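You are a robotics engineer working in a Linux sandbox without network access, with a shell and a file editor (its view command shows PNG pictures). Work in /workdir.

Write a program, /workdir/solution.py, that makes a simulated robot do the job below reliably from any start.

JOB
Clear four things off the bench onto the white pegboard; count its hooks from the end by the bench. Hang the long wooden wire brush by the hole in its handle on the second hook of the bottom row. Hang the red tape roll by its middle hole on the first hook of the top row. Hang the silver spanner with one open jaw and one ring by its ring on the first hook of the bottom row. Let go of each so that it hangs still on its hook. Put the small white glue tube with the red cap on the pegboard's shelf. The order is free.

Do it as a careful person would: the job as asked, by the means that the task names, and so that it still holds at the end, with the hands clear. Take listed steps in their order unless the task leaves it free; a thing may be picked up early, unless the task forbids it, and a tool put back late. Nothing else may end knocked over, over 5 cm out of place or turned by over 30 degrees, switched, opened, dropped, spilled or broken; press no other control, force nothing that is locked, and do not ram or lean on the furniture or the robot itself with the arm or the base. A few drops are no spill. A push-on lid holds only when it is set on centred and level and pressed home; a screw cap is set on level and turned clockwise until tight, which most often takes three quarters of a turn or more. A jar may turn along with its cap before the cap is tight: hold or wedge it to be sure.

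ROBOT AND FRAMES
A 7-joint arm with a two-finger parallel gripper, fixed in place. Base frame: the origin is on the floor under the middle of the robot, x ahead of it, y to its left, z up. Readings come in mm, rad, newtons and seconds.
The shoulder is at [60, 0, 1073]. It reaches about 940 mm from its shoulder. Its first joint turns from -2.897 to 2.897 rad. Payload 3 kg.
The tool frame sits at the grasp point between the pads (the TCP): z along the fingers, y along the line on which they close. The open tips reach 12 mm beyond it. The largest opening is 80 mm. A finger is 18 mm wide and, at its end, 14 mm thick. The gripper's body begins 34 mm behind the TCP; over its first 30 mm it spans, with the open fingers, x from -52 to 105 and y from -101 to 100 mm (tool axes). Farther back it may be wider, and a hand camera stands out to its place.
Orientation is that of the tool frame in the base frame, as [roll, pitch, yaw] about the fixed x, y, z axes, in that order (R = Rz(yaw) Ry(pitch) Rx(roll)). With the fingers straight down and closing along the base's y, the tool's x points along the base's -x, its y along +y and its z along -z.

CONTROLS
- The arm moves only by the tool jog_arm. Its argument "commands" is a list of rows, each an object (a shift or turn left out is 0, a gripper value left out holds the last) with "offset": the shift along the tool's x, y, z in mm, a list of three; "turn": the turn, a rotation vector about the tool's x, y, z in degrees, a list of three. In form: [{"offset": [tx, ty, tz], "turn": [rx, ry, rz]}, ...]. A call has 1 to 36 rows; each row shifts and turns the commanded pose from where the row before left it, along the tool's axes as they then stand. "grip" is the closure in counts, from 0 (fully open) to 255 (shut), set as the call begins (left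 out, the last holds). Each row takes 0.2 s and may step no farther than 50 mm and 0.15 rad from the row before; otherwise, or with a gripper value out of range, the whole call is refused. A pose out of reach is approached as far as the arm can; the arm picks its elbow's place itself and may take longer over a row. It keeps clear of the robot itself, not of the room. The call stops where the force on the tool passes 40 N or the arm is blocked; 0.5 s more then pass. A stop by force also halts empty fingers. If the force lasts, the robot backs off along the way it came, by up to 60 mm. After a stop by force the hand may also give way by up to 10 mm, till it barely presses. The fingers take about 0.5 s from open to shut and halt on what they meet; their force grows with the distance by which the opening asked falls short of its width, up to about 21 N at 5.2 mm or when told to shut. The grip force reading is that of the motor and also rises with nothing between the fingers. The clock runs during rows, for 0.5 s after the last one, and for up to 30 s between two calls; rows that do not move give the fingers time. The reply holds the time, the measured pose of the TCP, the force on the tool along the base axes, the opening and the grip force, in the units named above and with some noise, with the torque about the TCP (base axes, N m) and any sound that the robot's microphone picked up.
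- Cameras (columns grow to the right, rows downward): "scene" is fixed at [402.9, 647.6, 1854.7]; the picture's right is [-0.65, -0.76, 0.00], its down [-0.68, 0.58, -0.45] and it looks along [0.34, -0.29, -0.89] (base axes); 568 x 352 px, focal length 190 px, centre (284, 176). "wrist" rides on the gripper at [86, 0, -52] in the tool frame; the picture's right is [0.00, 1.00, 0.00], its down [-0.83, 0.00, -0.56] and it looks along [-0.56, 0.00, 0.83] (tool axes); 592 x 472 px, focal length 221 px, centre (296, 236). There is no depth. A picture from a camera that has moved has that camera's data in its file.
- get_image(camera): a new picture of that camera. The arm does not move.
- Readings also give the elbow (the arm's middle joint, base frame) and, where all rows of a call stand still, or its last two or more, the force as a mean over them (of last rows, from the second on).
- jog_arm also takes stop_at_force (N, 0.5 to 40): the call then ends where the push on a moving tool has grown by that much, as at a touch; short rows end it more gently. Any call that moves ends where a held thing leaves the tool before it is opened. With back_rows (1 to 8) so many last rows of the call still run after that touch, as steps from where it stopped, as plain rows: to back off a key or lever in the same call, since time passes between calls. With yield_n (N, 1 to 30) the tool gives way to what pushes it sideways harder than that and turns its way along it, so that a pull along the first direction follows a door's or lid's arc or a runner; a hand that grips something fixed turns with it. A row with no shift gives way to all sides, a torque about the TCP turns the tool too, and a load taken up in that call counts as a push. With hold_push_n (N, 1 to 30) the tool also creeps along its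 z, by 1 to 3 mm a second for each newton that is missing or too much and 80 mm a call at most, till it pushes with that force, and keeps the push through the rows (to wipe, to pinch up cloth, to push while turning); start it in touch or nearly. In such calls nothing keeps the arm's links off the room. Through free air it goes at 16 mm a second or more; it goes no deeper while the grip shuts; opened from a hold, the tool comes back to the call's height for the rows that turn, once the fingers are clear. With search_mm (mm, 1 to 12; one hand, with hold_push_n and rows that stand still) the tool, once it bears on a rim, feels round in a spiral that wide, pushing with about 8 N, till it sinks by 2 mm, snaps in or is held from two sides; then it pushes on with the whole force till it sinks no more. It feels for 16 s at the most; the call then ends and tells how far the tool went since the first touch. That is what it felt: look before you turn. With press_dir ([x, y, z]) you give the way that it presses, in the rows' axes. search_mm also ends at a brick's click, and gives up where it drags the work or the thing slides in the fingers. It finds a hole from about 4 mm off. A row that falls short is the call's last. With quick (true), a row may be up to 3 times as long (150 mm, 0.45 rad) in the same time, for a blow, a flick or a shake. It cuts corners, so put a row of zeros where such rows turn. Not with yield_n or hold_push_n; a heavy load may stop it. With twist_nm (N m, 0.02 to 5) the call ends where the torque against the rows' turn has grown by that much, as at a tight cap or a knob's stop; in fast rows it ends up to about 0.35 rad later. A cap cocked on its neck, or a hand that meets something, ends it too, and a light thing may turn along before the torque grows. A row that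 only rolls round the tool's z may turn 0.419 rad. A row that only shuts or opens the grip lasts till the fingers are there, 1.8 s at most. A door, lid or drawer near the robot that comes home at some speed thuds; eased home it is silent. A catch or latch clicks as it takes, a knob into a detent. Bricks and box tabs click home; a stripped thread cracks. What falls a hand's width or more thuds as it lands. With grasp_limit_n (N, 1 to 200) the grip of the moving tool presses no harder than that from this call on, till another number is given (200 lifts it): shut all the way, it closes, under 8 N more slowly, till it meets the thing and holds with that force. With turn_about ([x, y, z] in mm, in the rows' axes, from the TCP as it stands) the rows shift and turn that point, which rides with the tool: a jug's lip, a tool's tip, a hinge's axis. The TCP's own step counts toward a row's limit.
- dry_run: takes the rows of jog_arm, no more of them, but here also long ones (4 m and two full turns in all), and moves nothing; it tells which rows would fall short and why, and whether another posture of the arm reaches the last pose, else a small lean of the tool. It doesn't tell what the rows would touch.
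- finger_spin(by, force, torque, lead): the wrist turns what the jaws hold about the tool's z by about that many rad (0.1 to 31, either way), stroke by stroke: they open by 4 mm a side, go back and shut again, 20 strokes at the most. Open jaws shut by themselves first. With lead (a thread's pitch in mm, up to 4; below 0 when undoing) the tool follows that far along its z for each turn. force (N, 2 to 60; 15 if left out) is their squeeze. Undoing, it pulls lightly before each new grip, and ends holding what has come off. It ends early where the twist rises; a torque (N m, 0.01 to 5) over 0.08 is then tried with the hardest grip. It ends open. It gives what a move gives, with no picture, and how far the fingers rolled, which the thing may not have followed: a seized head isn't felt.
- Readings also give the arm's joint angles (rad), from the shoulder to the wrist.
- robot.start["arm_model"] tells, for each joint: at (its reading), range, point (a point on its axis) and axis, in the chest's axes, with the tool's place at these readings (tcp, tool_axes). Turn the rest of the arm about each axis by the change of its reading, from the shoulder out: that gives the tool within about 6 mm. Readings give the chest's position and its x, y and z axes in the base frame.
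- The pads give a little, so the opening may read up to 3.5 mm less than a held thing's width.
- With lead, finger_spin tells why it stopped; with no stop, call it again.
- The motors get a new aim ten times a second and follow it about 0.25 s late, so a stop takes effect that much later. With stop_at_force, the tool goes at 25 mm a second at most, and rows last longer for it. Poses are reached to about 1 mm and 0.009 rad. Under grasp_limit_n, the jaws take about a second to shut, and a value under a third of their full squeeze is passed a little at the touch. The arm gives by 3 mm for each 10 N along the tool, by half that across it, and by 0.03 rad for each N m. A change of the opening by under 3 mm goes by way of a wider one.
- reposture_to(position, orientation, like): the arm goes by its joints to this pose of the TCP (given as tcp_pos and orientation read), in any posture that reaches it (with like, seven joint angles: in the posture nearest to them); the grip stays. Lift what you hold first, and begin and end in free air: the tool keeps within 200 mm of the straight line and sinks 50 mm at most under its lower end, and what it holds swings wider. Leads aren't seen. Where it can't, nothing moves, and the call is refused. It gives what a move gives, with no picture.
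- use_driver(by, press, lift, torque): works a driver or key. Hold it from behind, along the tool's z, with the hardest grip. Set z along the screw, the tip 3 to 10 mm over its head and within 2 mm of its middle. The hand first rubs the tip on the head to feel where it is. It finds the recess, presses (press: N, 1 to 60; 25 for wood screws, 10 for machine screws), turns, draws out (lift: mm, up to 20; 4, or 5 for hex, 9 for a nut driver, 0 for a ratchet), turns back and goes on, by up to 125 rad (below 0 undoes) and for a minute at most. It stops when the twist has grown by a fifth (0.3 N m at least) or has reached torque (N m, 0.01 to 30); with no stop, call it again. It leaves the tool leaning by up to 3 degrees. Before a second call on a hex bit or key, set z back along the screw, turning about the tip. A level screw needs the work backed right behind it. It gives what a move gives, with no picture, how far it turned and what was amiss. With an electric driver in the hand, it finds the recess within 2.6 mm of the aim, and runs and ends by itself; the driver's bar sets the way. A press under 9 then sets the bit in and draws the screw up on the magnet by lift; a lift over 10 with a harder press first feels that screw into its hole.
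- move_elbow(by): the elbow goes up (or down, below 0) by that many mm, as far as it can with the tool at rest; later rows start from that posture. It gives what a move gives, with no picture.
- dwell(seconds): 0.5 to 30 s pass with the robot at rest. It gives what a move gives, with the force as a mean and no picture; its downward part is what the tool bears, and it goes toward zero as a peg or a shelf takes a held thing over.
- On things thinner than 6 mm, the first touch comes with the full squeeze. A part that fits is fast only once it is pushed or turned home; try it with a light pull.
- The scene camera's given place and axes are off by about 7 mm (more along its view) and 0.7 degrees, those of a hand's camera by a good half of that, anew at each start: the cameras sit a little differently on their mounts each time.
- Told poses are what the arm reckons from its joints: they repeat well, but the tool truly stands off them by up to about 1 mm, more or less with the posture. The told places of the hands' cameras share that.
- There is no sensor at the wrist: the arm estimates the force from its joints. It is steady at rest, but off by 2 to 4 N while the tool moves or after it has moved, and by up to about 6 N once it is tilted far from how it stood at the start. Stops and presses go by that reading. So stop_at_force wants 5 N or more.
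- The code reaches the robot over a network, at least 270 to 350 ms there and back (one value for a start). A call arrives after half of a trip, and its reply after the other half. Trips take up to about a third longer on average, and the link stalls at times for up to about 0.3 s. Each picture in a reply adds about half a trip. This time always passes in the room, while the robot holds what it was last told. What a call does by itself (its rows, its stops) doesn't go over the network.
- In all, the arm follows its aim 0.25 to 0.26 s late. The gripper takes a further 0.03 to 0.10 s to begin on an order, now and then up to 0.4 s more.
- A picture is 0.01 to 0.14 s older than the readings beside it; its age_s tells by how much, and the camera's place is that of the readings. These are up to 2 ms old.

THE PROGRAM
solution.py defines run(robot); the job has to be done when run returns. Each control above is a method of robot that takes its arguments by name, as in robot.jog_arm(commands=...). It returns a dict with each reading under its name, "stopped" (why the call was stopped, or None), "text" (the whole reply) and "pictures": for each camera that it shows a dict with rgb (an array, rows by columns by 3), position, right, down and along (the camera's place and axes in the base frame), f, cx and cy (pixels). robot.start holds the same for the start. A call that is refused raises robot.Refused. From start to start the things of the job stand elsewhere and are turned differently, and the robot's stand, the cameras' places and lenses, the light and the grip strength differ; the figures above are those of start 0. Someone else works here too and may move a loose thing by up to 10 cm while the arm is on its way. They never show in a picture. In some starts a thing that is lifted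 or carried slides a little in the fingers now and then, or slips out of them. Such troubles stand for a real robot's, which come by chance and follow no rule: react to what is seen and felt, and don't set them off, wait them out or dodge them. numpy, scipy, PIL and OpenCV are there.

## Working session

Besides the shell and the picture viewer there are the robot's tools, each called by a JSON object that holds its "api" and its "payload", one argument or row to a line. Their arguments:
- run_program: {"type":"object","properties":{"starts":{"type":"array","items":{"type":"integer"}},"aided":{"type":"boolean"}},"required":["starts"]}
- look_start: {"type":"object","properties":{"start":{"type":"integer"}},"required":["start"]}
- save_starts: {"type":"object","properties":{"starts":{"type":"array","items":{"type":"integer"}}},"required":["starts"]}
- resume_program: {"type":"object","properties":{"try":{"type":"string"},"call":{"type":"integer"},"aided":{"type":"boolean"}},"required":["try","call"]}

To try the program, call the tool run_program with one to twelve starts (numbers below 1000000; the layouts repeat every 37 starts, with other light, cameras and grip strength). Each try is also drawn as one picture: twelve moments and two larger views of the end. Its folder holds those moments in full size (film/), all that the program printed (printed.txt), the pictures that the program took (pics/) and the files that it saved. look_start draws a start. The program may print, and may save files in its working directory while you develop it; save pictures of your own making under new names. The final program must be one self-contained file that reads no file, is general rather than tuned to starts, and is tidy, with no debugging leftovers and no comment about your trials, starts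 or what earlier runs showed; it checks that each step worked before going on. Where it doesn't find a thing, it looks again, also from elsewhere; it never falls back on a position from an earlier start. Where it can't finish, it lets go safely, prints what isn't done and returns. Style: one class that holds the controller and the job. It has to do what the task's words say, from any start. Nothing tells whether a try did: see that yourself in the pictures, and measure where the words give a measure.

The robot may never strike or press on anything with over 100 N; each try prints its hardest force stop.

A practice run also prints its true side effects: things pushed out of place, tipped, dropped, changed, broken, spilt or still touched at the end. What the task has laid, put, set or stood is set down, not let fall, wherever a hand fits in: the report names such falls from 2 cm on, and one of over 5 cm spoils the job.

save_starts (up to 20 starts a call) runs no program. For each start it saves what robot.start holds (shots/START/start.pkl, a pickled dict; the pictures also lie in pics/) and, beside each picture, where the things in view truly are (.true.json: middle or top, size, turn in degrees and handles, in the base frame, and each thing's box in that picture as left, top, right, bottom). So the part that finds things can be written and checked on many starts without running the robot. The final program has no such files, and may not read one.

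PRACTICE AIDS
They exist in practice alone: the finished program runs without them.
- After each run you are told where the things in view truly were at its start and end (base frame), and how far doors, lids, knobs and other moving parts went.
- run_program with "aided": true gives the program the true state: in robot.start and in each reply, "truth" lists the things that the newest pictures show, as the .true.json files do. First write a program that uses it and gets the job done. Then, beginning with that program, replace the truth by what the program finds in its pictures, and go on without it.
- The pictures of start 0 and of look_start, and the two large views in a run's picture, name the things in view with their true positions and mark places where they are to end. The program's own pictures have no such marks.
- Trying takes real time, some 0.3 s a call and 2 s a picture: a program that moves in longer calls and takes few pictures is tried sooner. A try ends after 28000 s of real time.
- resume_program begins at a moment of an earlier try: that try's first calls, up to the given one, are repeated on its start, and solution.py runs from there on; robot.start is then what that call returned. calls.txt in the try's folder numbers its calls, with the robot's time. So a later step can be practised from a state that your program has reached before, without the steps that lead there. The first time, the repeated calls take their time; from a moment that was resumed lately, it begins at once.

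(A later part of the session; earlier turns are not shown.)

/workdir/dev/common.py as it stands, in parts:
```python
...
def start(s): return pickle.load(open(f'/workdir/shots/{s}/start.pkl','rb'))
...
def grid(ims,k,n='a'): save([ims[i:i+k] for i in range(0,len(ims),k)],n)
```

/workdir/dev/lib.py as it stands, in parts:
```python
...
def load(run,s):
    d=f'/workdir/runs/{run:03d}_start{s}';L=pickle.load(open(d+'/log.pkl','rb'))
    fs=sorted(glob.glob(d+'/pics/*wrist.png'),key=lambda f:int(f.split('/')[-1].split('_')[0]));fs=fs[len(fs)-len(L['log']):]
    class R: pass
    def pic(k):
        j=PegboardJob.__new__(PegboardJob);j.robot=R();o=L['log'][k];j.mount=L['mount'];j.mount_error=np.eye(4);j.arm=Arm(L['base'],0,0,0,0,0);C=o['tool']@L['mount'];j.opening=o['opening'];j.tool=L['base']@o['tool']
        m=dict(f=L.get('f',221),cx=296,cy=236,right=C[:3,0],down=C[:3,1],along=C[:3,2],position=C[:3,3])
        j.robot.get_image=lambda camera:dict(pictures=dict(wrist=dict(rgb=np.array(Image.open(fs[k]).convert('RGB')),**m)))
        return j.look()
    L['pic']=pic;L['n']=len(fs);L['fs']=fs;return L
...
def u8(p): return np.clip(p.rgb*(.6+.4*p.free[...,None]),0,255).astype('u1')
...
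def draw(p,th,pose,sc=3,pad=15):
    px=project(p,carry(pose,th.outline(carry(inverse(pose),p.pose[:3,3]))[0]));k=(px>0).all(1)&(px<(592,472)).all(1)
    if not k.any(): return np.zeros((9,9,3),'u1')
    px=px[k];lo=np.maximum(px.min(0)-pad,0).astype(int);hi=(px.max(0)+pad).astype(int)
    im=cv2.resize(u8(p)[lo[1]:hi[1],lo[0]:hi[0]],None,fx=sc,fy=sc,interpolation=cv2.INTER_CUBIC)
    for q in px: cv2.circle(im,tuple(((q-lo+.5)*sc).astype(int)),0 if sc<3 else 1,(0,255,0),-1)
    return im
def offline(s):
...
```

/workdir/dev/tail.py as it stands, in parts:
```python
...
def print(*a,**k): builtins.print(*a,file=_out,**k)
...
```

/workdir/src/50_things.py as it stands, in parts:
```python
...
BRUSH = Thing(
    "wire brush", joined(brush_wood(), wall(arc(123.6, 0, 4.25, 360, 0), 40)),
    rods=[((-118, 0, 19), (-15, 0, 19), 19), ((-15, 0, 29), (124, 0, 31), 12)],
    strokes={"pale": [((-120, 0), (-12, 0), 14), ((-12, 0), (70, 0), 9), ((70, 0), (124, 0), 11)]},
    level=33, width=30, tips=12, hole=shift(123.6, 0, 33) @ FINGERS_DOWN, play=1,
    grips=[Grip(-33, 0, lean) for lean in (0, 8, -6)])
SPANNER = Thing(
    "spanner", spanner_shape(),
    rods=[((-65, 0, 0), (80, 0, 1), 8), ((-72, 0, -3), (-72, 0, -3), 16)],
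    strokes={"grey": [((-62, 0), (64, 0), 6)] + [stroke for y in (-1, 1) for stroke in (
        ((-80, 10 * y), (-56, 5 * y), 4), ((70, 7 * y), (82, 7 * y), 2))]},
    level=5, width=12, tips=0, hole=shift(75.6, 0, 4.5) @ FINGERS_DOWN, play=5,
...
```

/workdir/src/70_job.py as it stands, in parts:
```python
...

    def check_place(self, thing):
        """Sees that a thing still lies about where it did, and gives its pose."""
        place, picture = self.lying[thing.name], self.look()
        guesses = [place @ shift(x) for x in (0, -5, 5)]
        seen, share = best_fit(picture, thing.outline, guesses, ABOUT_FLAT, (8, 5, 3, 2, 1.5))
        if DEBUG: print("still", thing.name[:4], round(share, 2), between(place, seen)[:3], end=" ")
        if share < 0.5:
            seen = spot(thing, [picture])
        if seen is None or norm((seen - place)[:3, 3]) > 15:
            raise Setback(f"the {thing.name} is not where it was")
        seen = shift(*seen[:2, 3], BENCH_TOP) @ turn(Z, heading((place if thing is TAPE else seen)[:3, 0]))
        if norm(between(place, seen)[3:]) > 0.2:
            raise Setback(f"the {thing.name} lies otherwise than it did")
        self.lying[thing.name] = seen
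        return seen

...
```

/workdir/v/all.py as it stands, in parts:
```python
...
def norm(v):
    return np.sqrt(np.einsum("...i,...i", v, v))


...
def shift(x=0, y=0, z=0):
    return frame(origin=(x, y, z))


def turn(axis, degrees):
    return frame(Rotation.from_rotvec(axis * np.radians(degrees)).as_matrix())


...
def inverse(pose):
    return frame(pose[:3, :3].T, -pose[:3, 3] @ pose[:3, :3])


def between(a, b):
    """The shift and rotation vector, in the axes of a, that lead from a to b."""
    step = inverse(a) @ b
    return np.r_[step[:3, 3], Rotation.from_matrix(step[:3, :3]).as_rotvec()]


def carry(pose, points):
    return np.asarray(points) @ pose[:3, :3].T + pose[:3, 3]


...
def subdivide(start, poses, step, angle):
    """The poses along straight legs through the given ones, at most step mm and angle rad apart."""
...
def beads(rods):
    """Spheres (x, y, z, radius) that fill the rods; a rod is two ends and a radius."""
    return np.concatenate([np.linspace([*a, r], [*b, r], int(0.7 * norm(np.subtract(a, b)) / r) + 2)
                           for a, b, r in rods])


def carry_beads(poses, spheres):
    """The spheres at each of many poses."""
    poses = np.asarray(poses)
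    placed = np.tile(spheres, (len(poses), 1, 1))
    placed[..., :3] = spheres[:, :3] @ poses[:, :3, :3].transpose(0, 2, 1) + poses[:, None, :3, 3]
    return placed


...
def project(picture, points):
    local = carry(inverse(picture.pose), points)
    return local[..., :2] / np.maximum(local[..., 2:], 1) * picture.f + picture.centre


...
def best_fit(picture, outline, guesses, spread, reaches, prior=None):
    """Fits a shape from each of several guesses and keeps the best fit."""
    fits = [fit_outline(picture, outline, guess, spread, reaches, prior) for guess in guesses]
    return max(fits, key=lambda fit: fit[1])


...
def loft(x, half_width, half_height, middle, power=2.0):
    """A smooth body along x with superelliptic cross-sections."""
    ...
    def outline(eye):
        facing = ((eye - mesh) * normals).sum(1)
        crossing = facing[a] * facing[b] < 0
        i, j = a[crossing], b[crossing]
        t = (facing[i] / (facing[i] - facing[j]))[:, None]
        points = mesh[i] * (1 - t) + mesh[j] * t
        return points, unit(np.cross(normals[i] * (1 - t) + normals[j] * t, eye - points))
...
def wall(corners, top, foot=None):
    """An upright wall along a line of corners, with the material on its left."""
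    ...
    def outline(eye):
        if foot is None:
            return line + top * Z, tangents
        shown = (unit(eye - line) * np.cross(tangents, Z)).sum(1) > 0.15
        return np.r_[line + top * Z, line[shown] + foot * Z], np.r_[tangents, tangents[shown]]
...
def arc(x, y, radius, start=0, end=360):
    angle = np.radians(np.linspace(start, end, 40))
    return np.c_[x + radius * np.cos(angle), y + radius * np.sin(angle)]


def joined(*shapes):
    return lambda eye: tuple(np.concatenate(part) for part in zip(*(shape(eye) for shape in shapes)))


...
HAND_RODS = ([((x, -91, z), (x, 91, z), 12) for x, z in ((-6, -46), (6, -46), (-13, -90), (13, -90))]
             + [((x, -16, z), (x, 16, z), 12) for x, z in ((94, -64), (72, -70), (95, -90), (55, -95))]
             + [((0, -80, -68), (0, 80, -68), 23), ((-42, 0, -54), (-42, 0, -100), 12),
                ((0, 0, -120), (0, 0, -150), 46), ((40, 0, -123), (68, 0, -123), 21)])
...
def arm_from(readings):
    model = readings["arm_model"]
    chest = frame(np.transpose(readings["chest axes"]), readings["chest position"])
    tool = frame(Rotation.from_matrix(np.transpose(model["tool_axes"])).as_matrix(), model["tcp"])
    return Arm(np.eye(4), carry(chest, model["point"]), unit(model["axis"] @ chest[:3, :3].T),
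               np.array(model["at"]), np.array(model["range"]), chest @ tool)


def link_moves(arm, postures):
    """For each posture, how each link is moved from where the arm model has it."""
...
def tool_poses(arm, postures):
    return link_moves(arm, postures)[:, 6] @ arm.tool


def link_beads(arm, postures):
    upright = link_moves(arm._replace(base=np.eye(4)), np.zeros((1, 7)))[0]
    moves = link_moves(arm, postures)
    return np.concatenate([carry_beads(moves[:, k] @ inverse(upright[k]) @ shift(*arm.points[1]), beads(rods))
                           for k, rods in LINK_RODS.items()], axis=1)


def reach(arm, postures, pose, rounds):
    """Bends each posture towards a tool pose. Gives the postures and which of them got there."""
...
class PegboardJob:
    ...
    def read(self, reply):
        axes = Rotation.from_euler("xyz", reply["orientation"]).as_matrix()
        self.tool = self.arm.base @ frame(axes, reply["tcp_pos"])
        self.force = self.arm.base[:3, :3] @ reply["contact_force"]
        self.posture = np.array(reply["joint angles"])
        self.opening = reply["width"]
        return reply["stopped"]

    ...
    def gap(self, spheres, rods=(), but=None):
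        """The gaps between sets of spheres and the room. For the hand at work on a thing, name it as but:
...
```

```bash
cd /workdir; cat > dev/s.sh <<'E'
#!/bin/bash
# s.sh RUN : one-line story per start
for d in /workdir/runs/$(printf %03d $1)_*; do echo -n "== ${d##*start}: "; grep -o "Setback.*\|Not done.*\|!! heard.*\|!! STOP.*limit at [0-9]*\|sunk.*\|shows [a-z ]* [0-9.]*\|slid.*\|^take [a-z]*\|shut [0-9.]*\|!! Trace.*\|.*Error:.*" $d/out.txt | sed 's/  */ /g; s/\(\.[0-9][0-9]\)[0-9]*/\1/; s/; the comm.*//; s/(the read.*//; s/^take //; s/sunk [a-z ]*/sunk /; s/shows [a-z ]*/ok /; s/stopped in row [0-9]*: //; s/the force on the tool passed its limit at/F/' | tr '\n' '|'; echo; done
E
chmod +x dev/s.sh; awk '/shut 12.4/{f=1} f' runs/019_start5/out.txt | sed 's/  */ /g' | cut -c1-150 | head -16; echo; awk '/shut 12.2/{f=1} f' runs/019_start5/out.txt | sed 's/  */ /g' | cut -c1-150 | head -16; grep -A3 "^take spanner" runs/019_start5/out.txt | sed 's/  */ /g' | cut -c1-190 | head -18; tail -22 runs/019_start26/out.txt | cut -c1-150 | head -12
```

```text
down [ 0.32 -0.04 -0.58] [-0.3 -0.9 1.3] shut 12.4 [-0.5 -0.9 1.1]
<74@292> hold [-14.48 0.15 -4.33 -0. -0.13 -0.02] 0.68 [-0.4 0.7 0.8] [0.88] Setback: the spanner would not go onto its place
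<75@304> <76@307> <77@310> spanner 0.79/0.62 0.74/0.63 
take spanner [-389.91 240.78] [ -8. 0. -12.3 0. 0. 0. ] <78@315> still span 0.83 [ 2.72 -0.13 -0.13] <79@317> still span 0.69 [ 0.2 -2. -0.41] 
down [-0.26 0.09 0. ] [-0.3 -1.6 2.7] shut 13.0 [-0.5 -0.7 5.8]
slid 13.0
<80@328> <81@331> <82@334> spanner 0.54/0.92 0.47/0.56 
take spanner [-380.94 139.02] [32. 0. -2. 0. -0.21 0. ] <83@339> still span 0.72 [ 2.98 -0.15 -0.07] <84@341> still span 0.63 [ 0.45 0.27 -0.17] 
down [-0.29 0.24 0.47] [-0.1 -0.9 0.3] shut 12.2 [0.8 0.3 0.1]
<85@349> hold [-2.18 -0.3 -3.28 -0. 0.01 0. ] 0.86 [-0.6 0.7 -0.2] [0.93] <86@351> hold [-0.08 -0.02 -0.75 -0.01 -0.01 -0. ] 0.89 [-1.4 -0. 0.9] [1.1]
<87@353> hold [ 0.11 -0.07 0.55 -0. 0.01 0. ] 0.88 [-0.6 0.7 0.8] [1.11] lag [ 0.11 -0.47 0.64]
<88@355> hold [-0.09 0.05 -0.62 -0. -0.01 -0. ] 0.89 [-0.9 -0.1 2. ] [1.09] lag [-0.01 -0.47 -0.63]
<89@357> hold [-0.19 -2.15 -0.16 0.01 -0. 0.03] 0.67 [-1.7 -0.9 0.9] [1.08] lag [0.11 0.07 0.12]
<90@359> hold [ 0.54 1.9 0.89 -0.01 0.01 -0.03] 0.82 [-1.1 0.7 2.4] [1.07] lag [ 0.17 -0.79 0.5 ]
<91@361> hold [-0.43 -1.98 -0.94 0.01 -0.01 0.03] 0.68 [ 0.1 -0.6 2.1] [1.05] lag [-0.02 0.31 -0.86]
<92@363> hold [ 0.77 1.69 2.31 -0.01 0.02 -0.03] 0.81 [-1.3 -0.2 2.4] [1.06] lag [-0.13 -0.17 0.94]

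down [-0.29 0.24 0.47] [-0.1 -0.9 0.3] shut 12.2 [0.8 0.3 0.1]
<85@349> hold [-2.18 -0.3 -3.28 -0. 0.01 0. ] 0.86 [-0.6 0.7 -0.2] [0.93] <86@351> hold [-0.08 -0.02 -0.75 -0.01 -0.01 -0. ] 0.89 [-1.4 -0. 0.9] [1.1]
<87@353> hold [ 0.11 -0.07 0.55 -0. 0.01 0. ] 0.88 [-0.6 0.7 0.8] [1.11] lag [ 0.11 -0.47 0.64]
<88@355> hold [-0.09 0.05 -0.62 -0. -0.01 -0. ] 0.89 [-0.9 -0.1 2. ] [1.09] lag [-0.01 -0.47 -0.63]
<89@357> hold [-0.19 -2.15 -0.16 0.01 -0. 0.03] 0.67 [-1.7 -0.9 0.9] [1.08] lag [0.11 0.07 0.12]
<90@359> hold [ 0.54 1.9 0.89 -0.01 0.01 -0.03] 0.82 [-1.1 0.7 2.4] [1.07] lag [ 0.17 -0.79 0.5 ]
<91@361> hold [-0.43 -1.98 -0.94 0.01 -0.01 0.03] 0.68 [ 0.1 -0.6 2.1] [1.05] lag [-0.02 0.31 -0.86]
<92@363> hold [ 0.77 1.69 2.31 -0.01 0.02 -0.03] 0.81 [-1.3 -0.2 2.4] [1.06] lag [-0.13 -0.17 0.94]
<93@365> hold [-0.13 0.21 -0.19 -0. -0. -0. ] 0.78 [ 0.4 -0.5 1.5] [1.04] lag [-0.65 0.57 -0.45]
<94@367> hold [-0.04 -0.07 0.02 0. 0. 0. ] 0.8 [-1. 0.3 2.1] [0.95] lag [-0.26 0.12 -0.61]
<95@369> hold [-1.93 0.49 0.31 0. 0.03 -0.02] 0.48 [-2.4 -0.5 1.3] [0.88] lag [ 0.84 -0.43 -2.37]
<96@371> hold [ 0.31 0.61 -0.27 -0. -0.02 0. ] 0.78 [-2.3 -1.1 2.9] [0.87] lag [-0.78 -0.04 0.69]
<97@373> hold [-0.3 -0.01 -3.4 -0. -0.04 -0. ] 0.62 [-3.4 -0.9 1.7] [0.81] lag [ 0.61 -0.36 -0.78]
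<98@375> hold [ 0.09 -0.01 -1.49 0.01 -0.02 0. ] 0.57 [-2.8 -0.6 3.9] [0.78] sunk spanner 1.2974077866230438
<99@378> shows spanner 0.78 [ 0.86 -0.88 1.72 0.01 0. 0. ]
take spanner [-41.96 369.27] [ 37.52 -27.28 -14.21 0.15 -0.23 1.14] <51@190> still span 0.77 [-0.54 1.43 -0.09] <52@192> still span 0.7 [ 0.24 0.97 -0.62] 
down [-0.67 0.58 0.19] [-0.4 -0. 1.4] <53@199> <54@202> <55@205> spanner 0.87/0.88 0.72/0.65 
take spanner [-89.87 390.97] [ 52. 0. -15.09 -0. -0.49 -0. ] [208] !! STOP reposture_to the force on the tool passed its limit at 40 N (the readings are from after the stop); the commanded p
Setback: the force on the tool passed its limit at 40 N (the readings are from after the stop); the commanded pose is now the measured one
<56@212> <57@215> <58@218> spanner 0.87/0.90 0.75/0.63 
take spanner [-89.57 390.9 ] [ 52. 0. -15.09 -0. -0.49 -0. ] <59@223> still span 0.83 [-0.08 -0.05 -0.15] [224] !! STOP jog_arm stopped in row 3: the force on the tool passed its limit at 40
Setback: stopped in row 3: the force on the tool passed its limit at 40 N (the readings are from after the stop); the commanded pose is now the measured one
<60@229> <61@232> <62@235> spanner 0.87/0.88 0.74/0.64 
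take spanner [-89.92 390.65] [ 52. 0. -15.09 -0. -0.49 -0. ] <63@240> still span 0.84 [-0.52 -0.1 -0.14] [241] !! STOP jog_arm stopped in row 3: the force on the tool passed its limit at 40 
Setback: stopped in row 3: the force on the tool passed its limit at 40 N (the readings are from after the stop); the commanded pose is now the measured one
<64@246> <65@249> <66@252> spanner 0.87/0.87 0.74/0.64 
take spanner [-89.39 391.04] [ 52. 0. -15.09 -0. -0.49 -0. ] <67@257> still span 0.82 [ 0.08 -0.05 -0.14] <68@259> still span 0.73 [-0.8 0.37 -0.13] 
down [ 0.35 0.71 -0.54] [-0.4 -1.2 2.5] shut 11.8 [-0.9 -1. 4.4]
slid 11.8
<69@271> <70@274> <71@277> spanner 0.53/0.92 0.44/0.64 
take spanner [-198.55 136.18] [27. 0. -2. 0. -0.21 0. ] <72@282> still span 0.72 [ 2.3 -0.23 -0.06] <73@284> still span 0.65 [ 0.44 0.31 -0.3 ] 
down [ 0.32 -0.04 -0.58] [-0.3 -0.9 1.3] shut 12.4 [-0.5 -0.9 1.1]
<74@292> hold [-14.48 0.15 -4.33 -0. -0.13 -0.02] 0.68 [-0.4 0.7 0.8] [0.88] Setback: the spanner would not go onto its place
take spanner [-375.71  156.85] [ -8.    0.  -12.3   0.    0.    0. ] <106@475> still span 0.8 [ 0.13  0.34 -0.11] <107@477> still span 0.68 [-0.2  -0.
down [-0.   -0.29  0.  ] [-0.7 -2.5 -2.1] shut 13.3 [-0.6 -2.2  4.5]
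slid 13.3
<108@488> <109@491> <110@494> spanner 0.54/0.86 0.47/0.56 
take spanner [-380.67  138.48] [32.    0.   -2.    0.   -0.21  0.  ] <111@499> still span 0.67 [ 2.56 -0.31 -0.06] <112@501> still span 0.59 [0.34 0.2
down [-0.26  0.17  0.36] [-2.1 -1.6 -1.1] shut 12.3 [-1.  -2.3 -2.1]
[504] !! STOP jog_arm stopped in row 1: the arm was blocked (forearm on something outside); the commanded pose is now the measured one
Setback: stopped in row 1: the arm was blocked (forearm on something outside); the commanded pose is now the measured one
<113@519> !! tion.py", line 1225, in next_step
    self.survey(self.left_over())
    ~~~~~~~~~~~^^^^^^^^^^^^^^^^^^
  File "solution.py", line 953, in survey
```

```bash
cd /workdir; cat > dev/t12.py <<'E'
exec(open('/workdir/dev/lib.py').read())
ims=[]
for s in (0,5,24,26):
    L=load(19,s)
    for k,o in enumerate(L['log']):
        if o['thing']=='spanner' and o['why']=='check_hold' and L['log'][k-1]['why']!='check_hold':
            p=L['pic'](k);o2=L['log'][min(k+1,L['n']-1)];th=SPANNER;im=cv2.resize(u8(p),None,fx=2,fy=2,interpolation=cv2.INTER_CUBIC)
            for h,c in ((o['held'],(255,0,0)),(o2['held'],(0,255,0))):
                pose=L['base']@o['tool']@h
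                for q in project(p,carry(pose,th.outline(carry(inverse(pose),p.pose[:3,3]))[0])): cv2.circle(im,tuple(np.round(q*2+.5).astype(int)),1,c,-1)
            t=[x for x in (o['truth'] or []) if x['name']==th.name]
            print(s,k,'true',carry(inverse(o['tool']),t[0]['centre']),'prior',carry(o['held'],(0,0,4)),'fit',carry(o2['held'],(0,0,4)))
            ims.append(im[280:860,490:700])
grid(ims,7)
E
python dev/t12.py
```

```text
0 77 true [-33.91   0.8    6.41] prior [-31.86   0.     4.01] fit [-33.47   0.42   7.08]
0 126 true [-32.88   0.66   7.2 ] prior [-31.63   0.     5.09] fit [-32.12   0.6    7.61]
5 74 true [-28.94   0.29   6.01] prior [-26.72   0.     4.15] fit [-40.5   -0.17  11.54]
5 85 true [-33.98   0.19   6.43] prior [-31.8    0.     4.31] fit [-33.23   0.29   7.96]
24 63 true [-33.55   0.12   6.65] prior [-31.7    0.     4.79] fit [-33.53   0.14   7.84]
24 108 true [-33.83   0.02   6.35] prior [-31.82   0.     4.21] fit [-33.5   -0.03   4.01]
24 137 true [-34.55   0.68   6.69] prior [-31.78   0.     4.4 ] fit [-32.89   1.31   0.89]
26 92 true [-34.36   0.84  12.44] prior [-31.72   0.     4.7 ] fit [-39.08  -0.14   9.65]
```

View /workdir/v/a.png

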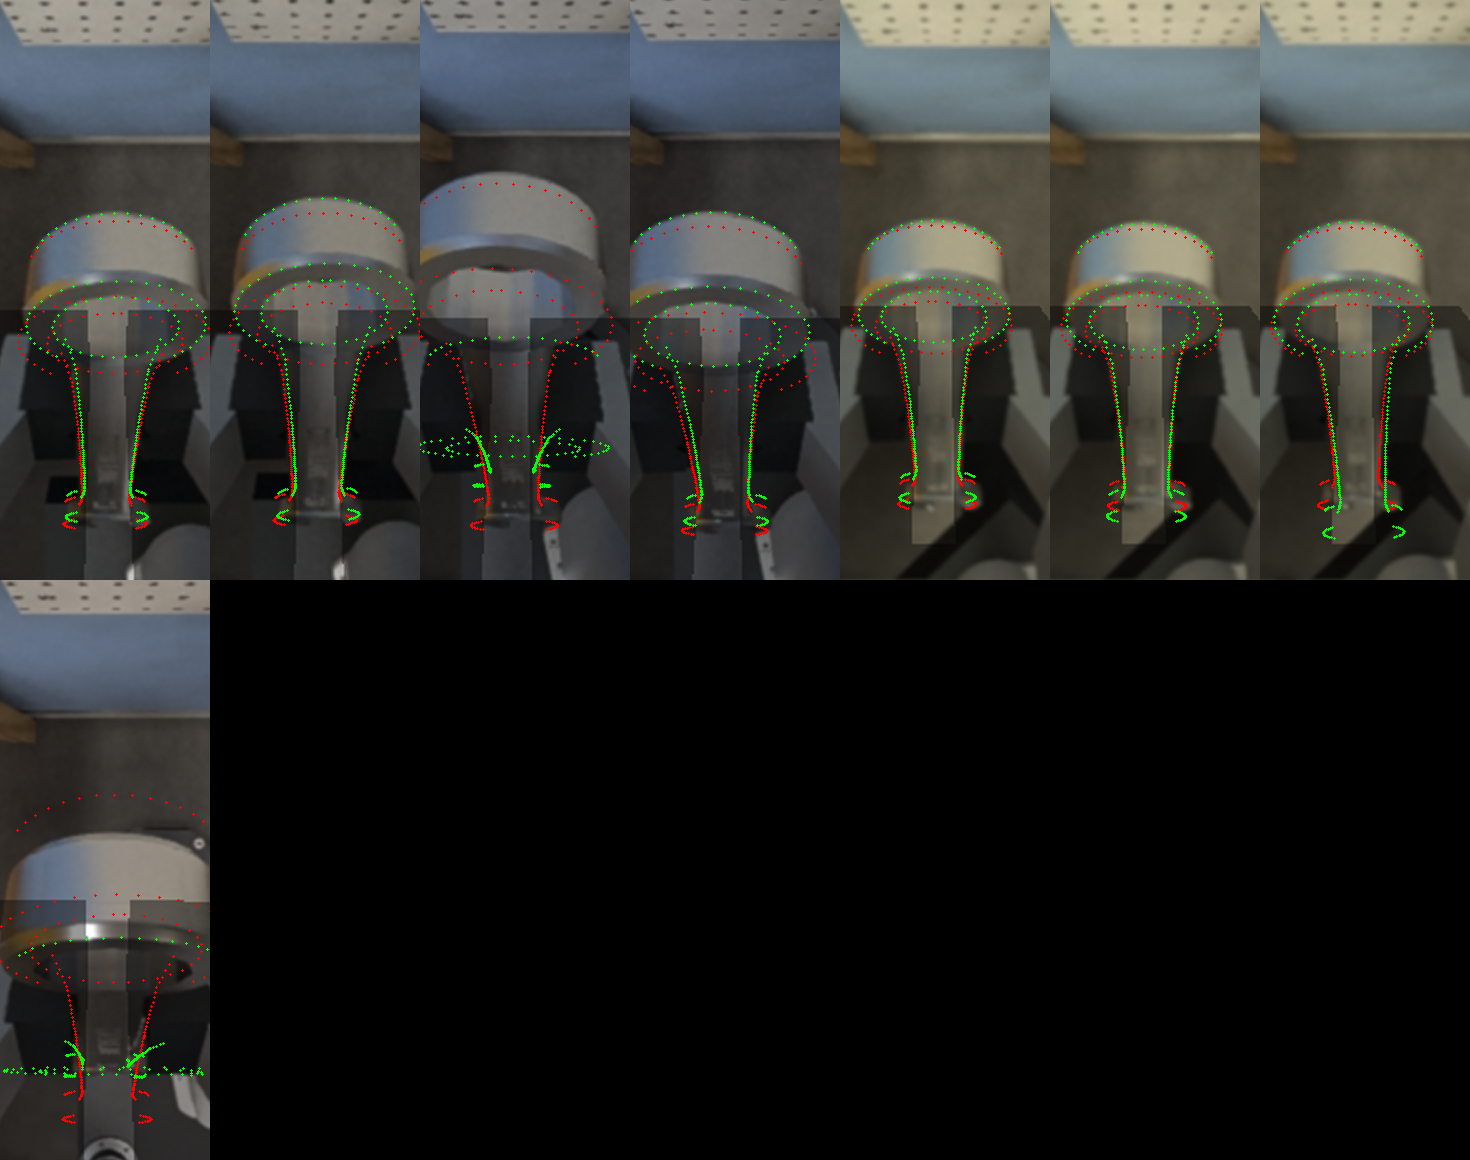

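```bash
cd /workdir; python - <<'E'
exec(open('/workdir/dev/lib.py').read())
def rep(s,k,dz):
    L=load(19,s);j=offline(s);o=L['log'][k];q=o['q'][None];T=L['base']@o['tool'];j.lying={}
    if s==26: j.placed={BRUSH.name:L['placed'][BRUSH.name]}
    print(s,k,'q',q[0],'tcp',T[:3,3])
    for z in dz:
        q2,_=reach(j.arm,q,shift(z=z)@T,8);lb=link_beads(j.arm,q2)[0];hb=carry_beads([shift(z=z)@T],beads(HAND_RODS))[0]
        for n,b in (('link',lb),('hand',hb)):
            g=j.gap(b[:,None],but=SPANNER);print('  ',z,n,g.min().round(),b[g.argmin()].round(),end='')
        print('  elbow',(link_moves(j.arm,q2)[0,3]@np.r_[j.arm.points[3],1])[:3].round())
    return u8(L['pic'](k))
ims=[rep(5,59,(0,-30)),rep(5,63,(0,-30)),rep(5,67,(0,-30)),rep(26,111,(0,)),rep(26,112,(0,-25))]
grid([cv2.resize(i,None,fx=.7,fy=.7,interpolation=cv2.INTER_AREA) for i in ims[::3]],2)
E
grep -h "STOP.*limit" runs/019_start{0,24,26}/out.txt | cut -c1-200; ls runs/019_start5/film
```

```text
5 59 q [ 0.94  0.64 -0.14  1.72 -0.05  0.31  0.24] tcp [-132.01  359.45  925.1 ]
   0 link 121.0 [-201.  308. 1086.   50.]   0 hand 11.0 [-200.  422.  968.   12.]  elbow [-492.    5. 1279.]
   -30 link 107.0 [-201.  308. 1056.   50.]   -30 hand 7.0 [-200.  422.  938.   12.]  elbow [-485.   13. 1264.]
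5 63 q [ 0.9   0.64 -0.09  1.71 -0.1   0.32  0.27] tcp [-131.21  359.65  925.5 ]
   0 link 120.0 [-198.  308. 1087.   50.]   0 hand 11.0 [-199.  422.  969.   12.]  elbow [-486.   -0. 1279.]
   -30 link 107.0 [-198.  308. 1057.   50.]   -30 hand 7.0 [-199.  422.  939.   12.]  elbow [-480.    8. 1265.]
5 67 q [ 0.92  0.64 -0.11  1.71 -0.08  0.32  0.26] tcp [-131.51  359.55  925.5 ]
   0 link 121.0 [-199.  308. 1086.   50.]   0 hand 11.0 [-200.  422.  969.   12.]  elbow [-488.    1. 1279.]
   -30 link 107.0 [-199.  308. 1056.   50.]   -30 hand 7.0 [-200.  422.  939.   12.]  elbow [-482.   10. 1265.]
26 111 q [-0.85  0.69  1.83  2.84 -1.12  0.61  0.38] tcp [-380.18  106.51  911.5 ]
   0 link 128.0 [-277. -354. 1294.   55.]   0 hand 181.0 [-395.    1.  954.   12.]  elbow [-318. -331. 1330.]
26 112 q [-0.57  0.81  1.44  2.79 -1.53  0.65  0.63] tcp [-381.38  103.91  846.8 ]
   0 link 60.0 [-226. -333. 1239.   55.]   0 hand 165.0 [-397.   -8.  915.   12.]  elbow [-256. -304. 1283.]
   -25 link 50.0 [-217. -316. 1232.   55.]   -25 hand 164.0 [-397.   -8.  890.   12.]  elbow [-245. -285. 1274.]
take spanner [-390.89  242.81] [ -8.    0.  -12.3   0.    0.    0. ] <114@400> still span 0.84 [-0.24 -0.03 -0.06] <115@402> still span 0.63 [ 0.17 -1.72 -0.37] [403] !! STOP jog_arm stopped in row 7:
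down [-0.09 -0.19 -0.5 ] [-0.7  0.7  1.8] [406] !! STOP jog_arm stopped in row 1: the force on the tool passed its limit at 40 N (the readings are from after the stop); the commanded pose is now the m
down [ 0.46 -0.47 -0.2 ] [-0.14  1.41  0.  ] [327] !! STOP jog_arm stopped in row 1: the force on the tool passed its limit at 40 N (the readings are from after the stop); the commanded pose is now th
down [-0.33 -0.1   0.2 ] [-0.85  1.41  1.5 ] [432] !! STOP jog_arm stopped in row 1: the force on the tool passed its limit at 40 N (the readings are from after the stop); the commanded pose is now th
down [ 0.03 -0.48 -0.4 ] [-1.6 -0.9 -2.1] [362] !! STOP jog_arm stopped in row 1: the force on the tool passed its limit at 40 N (the readings are from after the stop); the commanded pose is now the m
down [ 0.36 -0.06  0.  ] [-1.4 -1.3  1.1] [457] !! STOP jog_arm stopped in row 1: the force on the tool passed its limit at 40 N (the readings are from after the stop); the commanded pose is now the m
00_0s.png
01_25s.png
02_65s.png
03_90s.png
04_117s.png
05_167s.png
06_209s.png
07_289s.png
08_362s.png
09_448s.png
10_613s.png
11_660s.png
```

View /workdir/runs/019_start5/film.png

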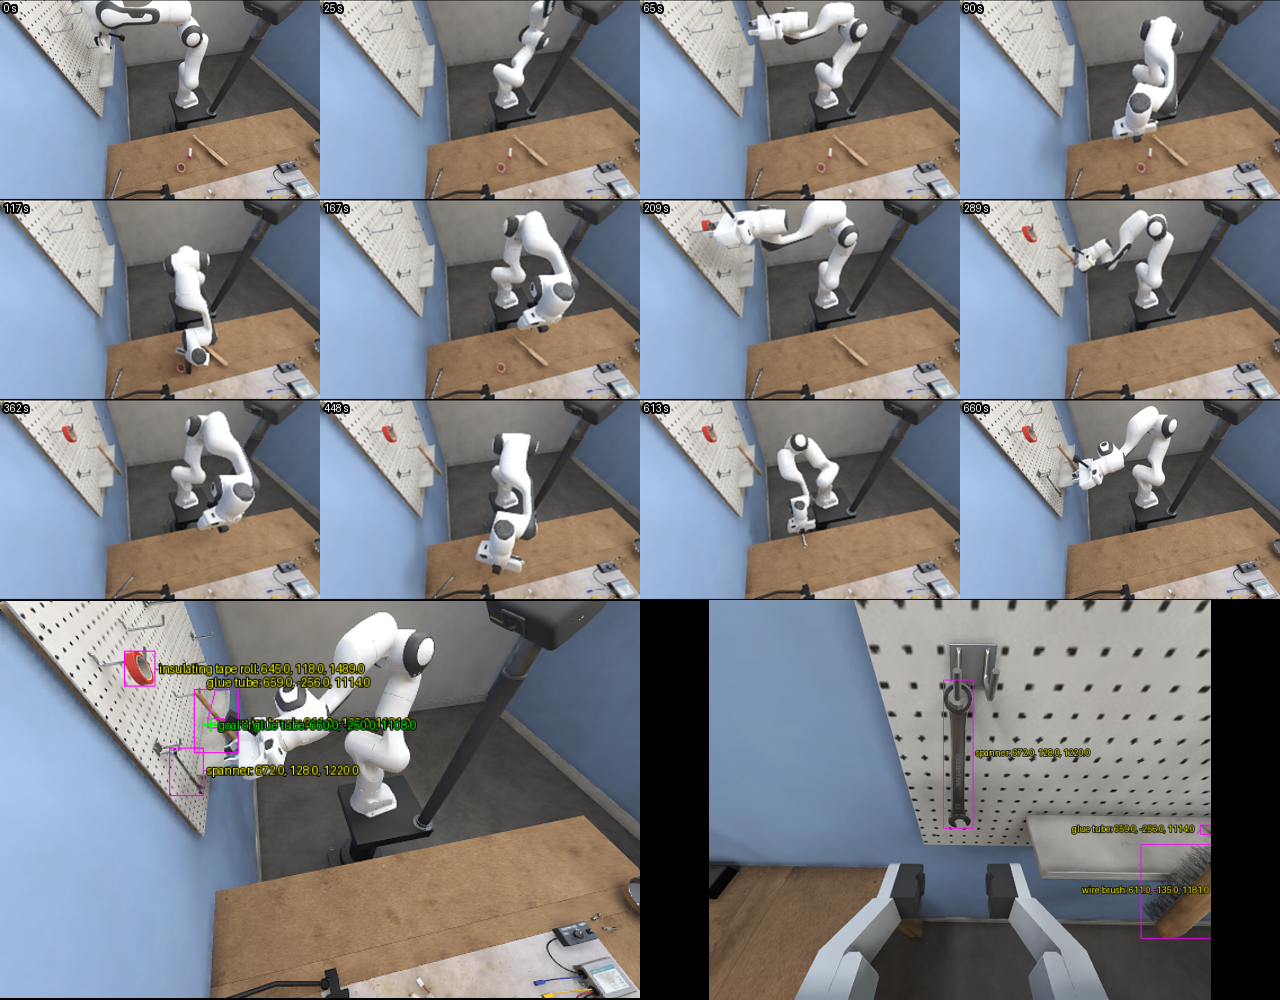

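```bash
cd /workdir; cat > dev/t13.py <<'E'
exec(open('/workdir/dev/lib.py').read())
L=load(17,1);print([carry(L['base'],[x for x in L['log'][k]['truth'] if x['name']=='spanner'][0]['centre']).round() for k in (29,33)])
D=[]
for d in sorted(glob.glob('/workdir/runs/01[789]*')):
    s=int(d.split('start')[1]);L=pickle.load(open(d+'/log.pkl','rb'));arm=arm_from(start(s%37))
    for a,b in zip(L['log'],L['log'][1:]):
        if b['call']-a['call']==2 and a['why'] in('check_hold','check_place') and b['why']==a['why']:
            T=tool_poses(arm,np.array([a['q'],b['q']]));q=a['q'][None]
            for p in subdivide(T[0],[T[1]],10,.05): q,_=reach(arm,q,p,3)
            D.append((s,a['thing'] or '-',a['q'],b['q']-q[0],between(T[0],T[1]),b['q']))
pickle.dump(D,open('/tmp/D.pkl','wb'))
n=np.array([norm(d[3]) for d in D]);print(len(D),np.percentile(n,[25,50,75,90,97,100]))
seen=set()
for d in sorted(D,key=lambda d:-norm(d[3])):
    if (d[0],d[1]) in seen or norm(d[3])<.08: continue
    seen.add((d[0],d[1]));print(d[0],d[1][:5],d[2],d[3],norm(d[4][:3]).round())
E
python dev/t13.py; python -c "
import pickle;print(pickle.load(open('/workdir/shots/0/start.pkl','rb'))['arm_model']['range'])"
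```

```text
[array([-105.,  181.,  824.]), array([-102.,  240.,  824.])]
1543 [0.   0.   0.01 0.03 0.09 1.45]
6 wire  [-0.38 -0.42  0.03  2.71 -0.93 -0.4  -2.4 ] [ 0.96 -0.03 -0.77  0.04  0.51 -0.   -0.58] 21.0
27 wire  [ 0.44 -0.62 -1.41  2.21 -1.21  0.26 -2.53] [-0.38 -0.4   0.53 -0.14 -0.79  0.37  0.52] 29.0
0 wire  [ 0.52 -0.01 -0.98  2.41 -0.84 -0.57 -2.58] [ 0.64 -0.09 -0.6   0.03  0.09  0.03 -0.14] 2.0
2 wire  [ 0.05 -0.21 -0.41  2.67 -0.61 -0.56 -2.82] [ 0.42 -0.07 -0.36  0.02  0.18  0.01 -0.21] 4.0
26 wire  [-0.06 -1.24 -0.26  2.93 -0.11  0.7  -3.33] [ 0.13 -0.05 -0.2  -0.01 -0.42  0.05  0.28] 29.0
26 - [-0.85  0.69  1.83  2.84 -1.12  0.61  0.38] [-0.08  0.35  0.04 -0.02 -0.21  0.32  0.07] 65.0
5 wire  [ 0.3  -0.3  -0.81  2.56 -1.02 -0.36 -2.58] [ 0.16 -0.03 -0.15  0.01  0.05 -0.   -0.07] 17.0
24 spann [-0.65  0.12 -0.09  1.88 -0.77  0.03 -2.34] [-0.11 -0.01  0.12  0.02  0.04  0.02 -0.07] 22.0
1 wire  [ 0.67 -0.7  -0.82  2.6  -1.25  0.29 -2.31] [ 0.04 -0.03 -0.04  0.01  0.04  0.03 -0.06] 28.0
0 - [ 0.75  0.17  0.22  2.28 -0.05  0.7  -2.12] [-0.07  0.    0.06 -0.   -0.04  0.    0.03] 66.0
[[-2.86234, 2.86234], [-1.72788, 1.72788], [-2.86234, 2.86234], [0.10472, 3.03687], [-2.86234, 2.86234], [-0.57596, 3.12414], [-3.64774, 2.07694]]
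```

```bash
cd /workdir; cat > dev/t14.py <<'E'
exec(open('/workdir/dev/lib.py').read())
from scipy.optimize import minimize
def shape(R,top,ch,ri,foot,w55=5.8,w65=6.8,zc=4.4):
    x=np.linspace(38,65,15);width=np.interp(x,[30,55,66],[5.8,w55,w65])
    return joined(loft(x,width,np.full(15,2),np.linspace(zc-.3,zc,15),3),wall(arc(75.6,0,R,-135,135),top-ch,foot),wall(arc(75.6,0,R-ch),top),wall(arc(75.6,0,ri,360,0),top))
C=[]
for s,ks in ((0,(77,126)),(5,(74,85,86,87)),(24,(63,108,137))):
    L=load(19,s)
    for k in ks:
        o=L['log'][k];p=L['pic'](k);p=p._replace(pose=L['mount'],free=np.ones_like(p.free))
        k0=k
        while L['log'][k0-1]['why']=='check_hold':k0-=1
        h=L['log'][k0]['held']@shift(-2.5,0,-2)@turn(Y,1.5)
        C.append((p,h,carry(inverse(o['tool']),[x for x in o['truth'] if x['name']=='spanner'][0]['centre'])))
def ev(v,show=0):
    sh=shape(*v);r=[best_fit(p,sh,[h,h@shift(1),h@shift(-1)],(2,.5,1,.02,.03,.02),(4,3,2,1.5),h) for p,h,t in C]
    if show:
        for (p,h,t),(q,s) in zip(C,r): print(round(s,2),between(h,q),carry(q,(0,0,4))-t)
        grid([draw(p,SPANNER._replace(outline=sh),q,3,8) for (p,h,t),(q,s) in zip(C,r)][:8],4)
    return -np.mean([s for q,s in r])
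v0=np.array([10.35,9,.8,7.3,.8,5.8,6.8,4.4]);print(ev(v0))
f=lambda v:ev(np.r_[10.35,v])
r=minimize(f,v0[1:],method='Nelder-Mead',options=dict(maxfev=150,initial_simplex=np.vstack([v0[1:],v0[1:]+np.eye(7)*.4])));print(r.x,r.fun);ev(np.r_[10.35,r.x],1)
E
time python dev/t14.py
```

```text
-0.6404398078104205
[8.98 0.71 6.94 1.14 6.05 6.82 4.69] -0.795685872754326
0.83 [ 2.87  0.38  1.2  -0.01 -0.02 -0.01] [ 2.66 -1.21 -1.63]
0.79 [ 3.92  0.38  1.39  0.01 -0.01 -0.  ] [ 2.87 -1.01 -1.73]
0.83 [ 2.22  0.34  0.9  -0.01 -0.01 -0.01] [ 2.28 -0.67 -0.69]
0.79 [ 2.66  0.42  0.72 -0.01 -0.01 -0.01] [ 2.7  -0.64 -0.85]
0.81 [ 2.49  0.44  0.8  -0.01 -0.01 -0.01] [ 2.39 -1.23 -0.48]
0.83 [ 2.47  0.4   0.81 -0.01 -0.01 -0.01] [ 2.43 -1.45 -0.59]
0.75 [ 2.98  0.49  1.43  0.01 -0.02 -0.01] [ 2.52 -0.56 -1.34]
0.77 [ 3.17  0.56  1.62 -0.   -0.02 -0.01] [ 2.85 -0.59 -1.84]
0.75 [ 3.04  0.52  1.39 -0.   -0.02 -0.01] [ 3.52 -1.2  -1.74]
real	0m48.765s
user	0m48.171s
sys	0m0.278s
```

View /workdir/v/a.png

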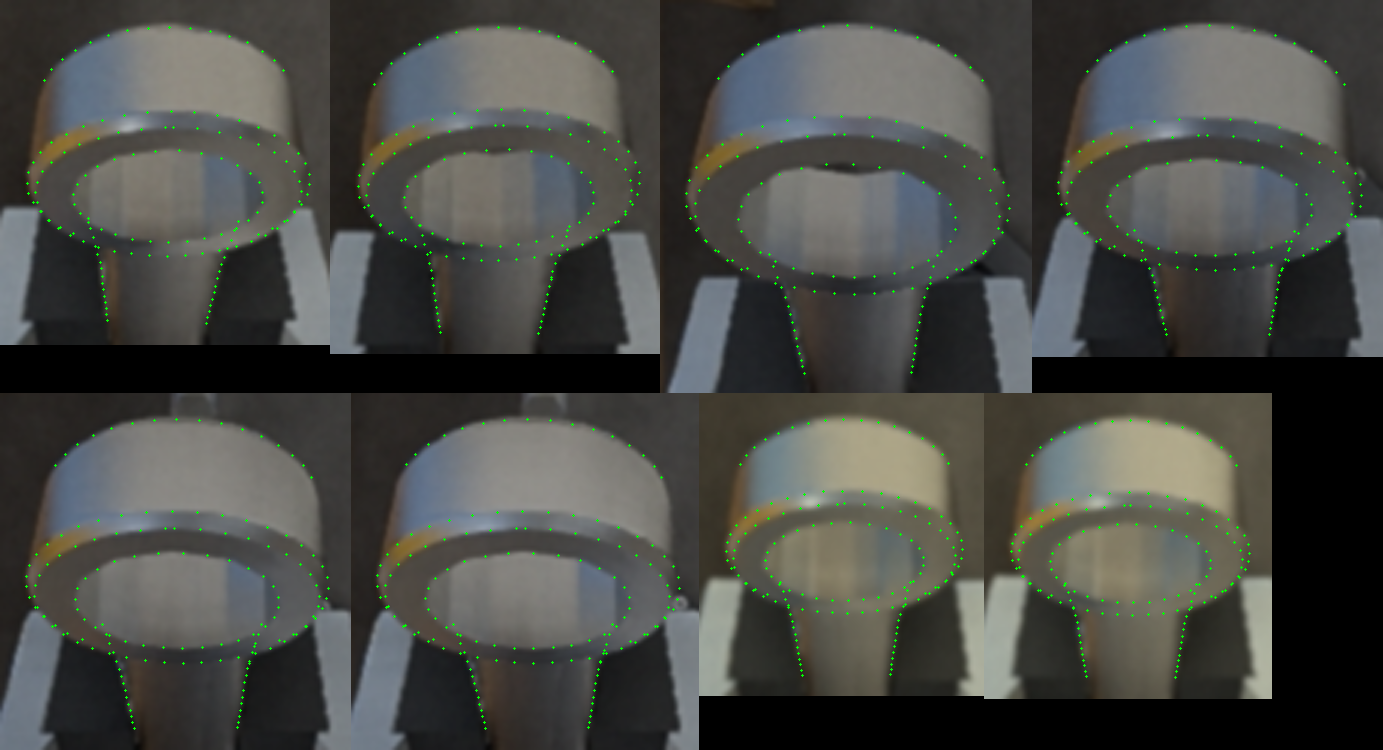

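```bash
cd /workdir; grep -h -o "refused.*" runs/01[789]*/out.txt | sort | uniq -c; grep -c refused runs/01[89]*/out.txt; grep -B8 -A3 "found no way$" runs/019_start26/out.txt | cut -c1-150; awk -F' ' '$1>=160 && $1<=186{printf "%s:%s ",$1,$4}' runs/019_start26/calls.txt
```

```text
     26 refused reposture_to it found no way there; nothing moved
runs/018_start0/out.txt:1
runs/018_start12/out.txt:2
runs/018_start2/out.txt:0
runs/018_start26/out.txt:4
runs/018_start27/out.txt:2
runs/018_start6/out.txt:0
runs/019_start0/out.txt:1
runs/019_start24/out.txt:0
runs/019_start26/out.txt:11
runs/019_start5/out.txt:0
<44@188> <45@191> <46@195> tape roll 0.71/0.81 0.70/0.81 spanner 0.90/0.82 0.78/0.62 
take tape roll [-219.82  389.31] [  0.     0.   -16.21   0.24  -0.18   1.82] <47@200> still tape 0.67 [ 0.29 -0.28 -0.33] <48@202> still tape 0.74 [-0
down [-0.77 -0.65  0.01] [-0.8 -0.4 -1.4] shut 53.4 [ 0.1  0.4 -1.5]
[208] refused reposture_to it found no way there; nothing moved
[211] refused reposture_to it found no way there; nothing moved
[214] refused reposture_to it found no way there; nothing moved
[216] refused reposture_to it found no way there; nothing moved
[219] refused reposture_to it found no way there; nothing moved
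Setback: the arm found no way
<49@230> <50@233> <51@237> tape roll 0.80/0.76 0.79/0.76 spanner 0.91/0.83 0.78/0.66 
take tape roll [-398.88  241.33] [  0.    0.  -14.3   0.    0.    0. ] <52@242> still tape 0.73 [-0.38  0.43 -0.63] <53@244> still tape 0.7 [-0.85  0.
down [0.03 0.29 0.1 ] [-1.  -0.8 -1. ] shut 55.1 [-1.6 -1.9 -1.4]
160:dwell 161:get_image 162:reposture_to 163:dwell 164:get_image 165:reposture_to 166:reposture_to 167:dwell 168:get_image 169:jog_arm 170:reposture_to 171:reposture_to 172:reposture_to 173:dwell 174:get_image 175:jog_arm 176:get_image 177:jog_arm 178:jog_arm 179:jog_arm 180:jog_arm 181:jog_arm 182:jog_arm 183:reposture_to 184:dwell 185:get_image 186:reposture_to 
```

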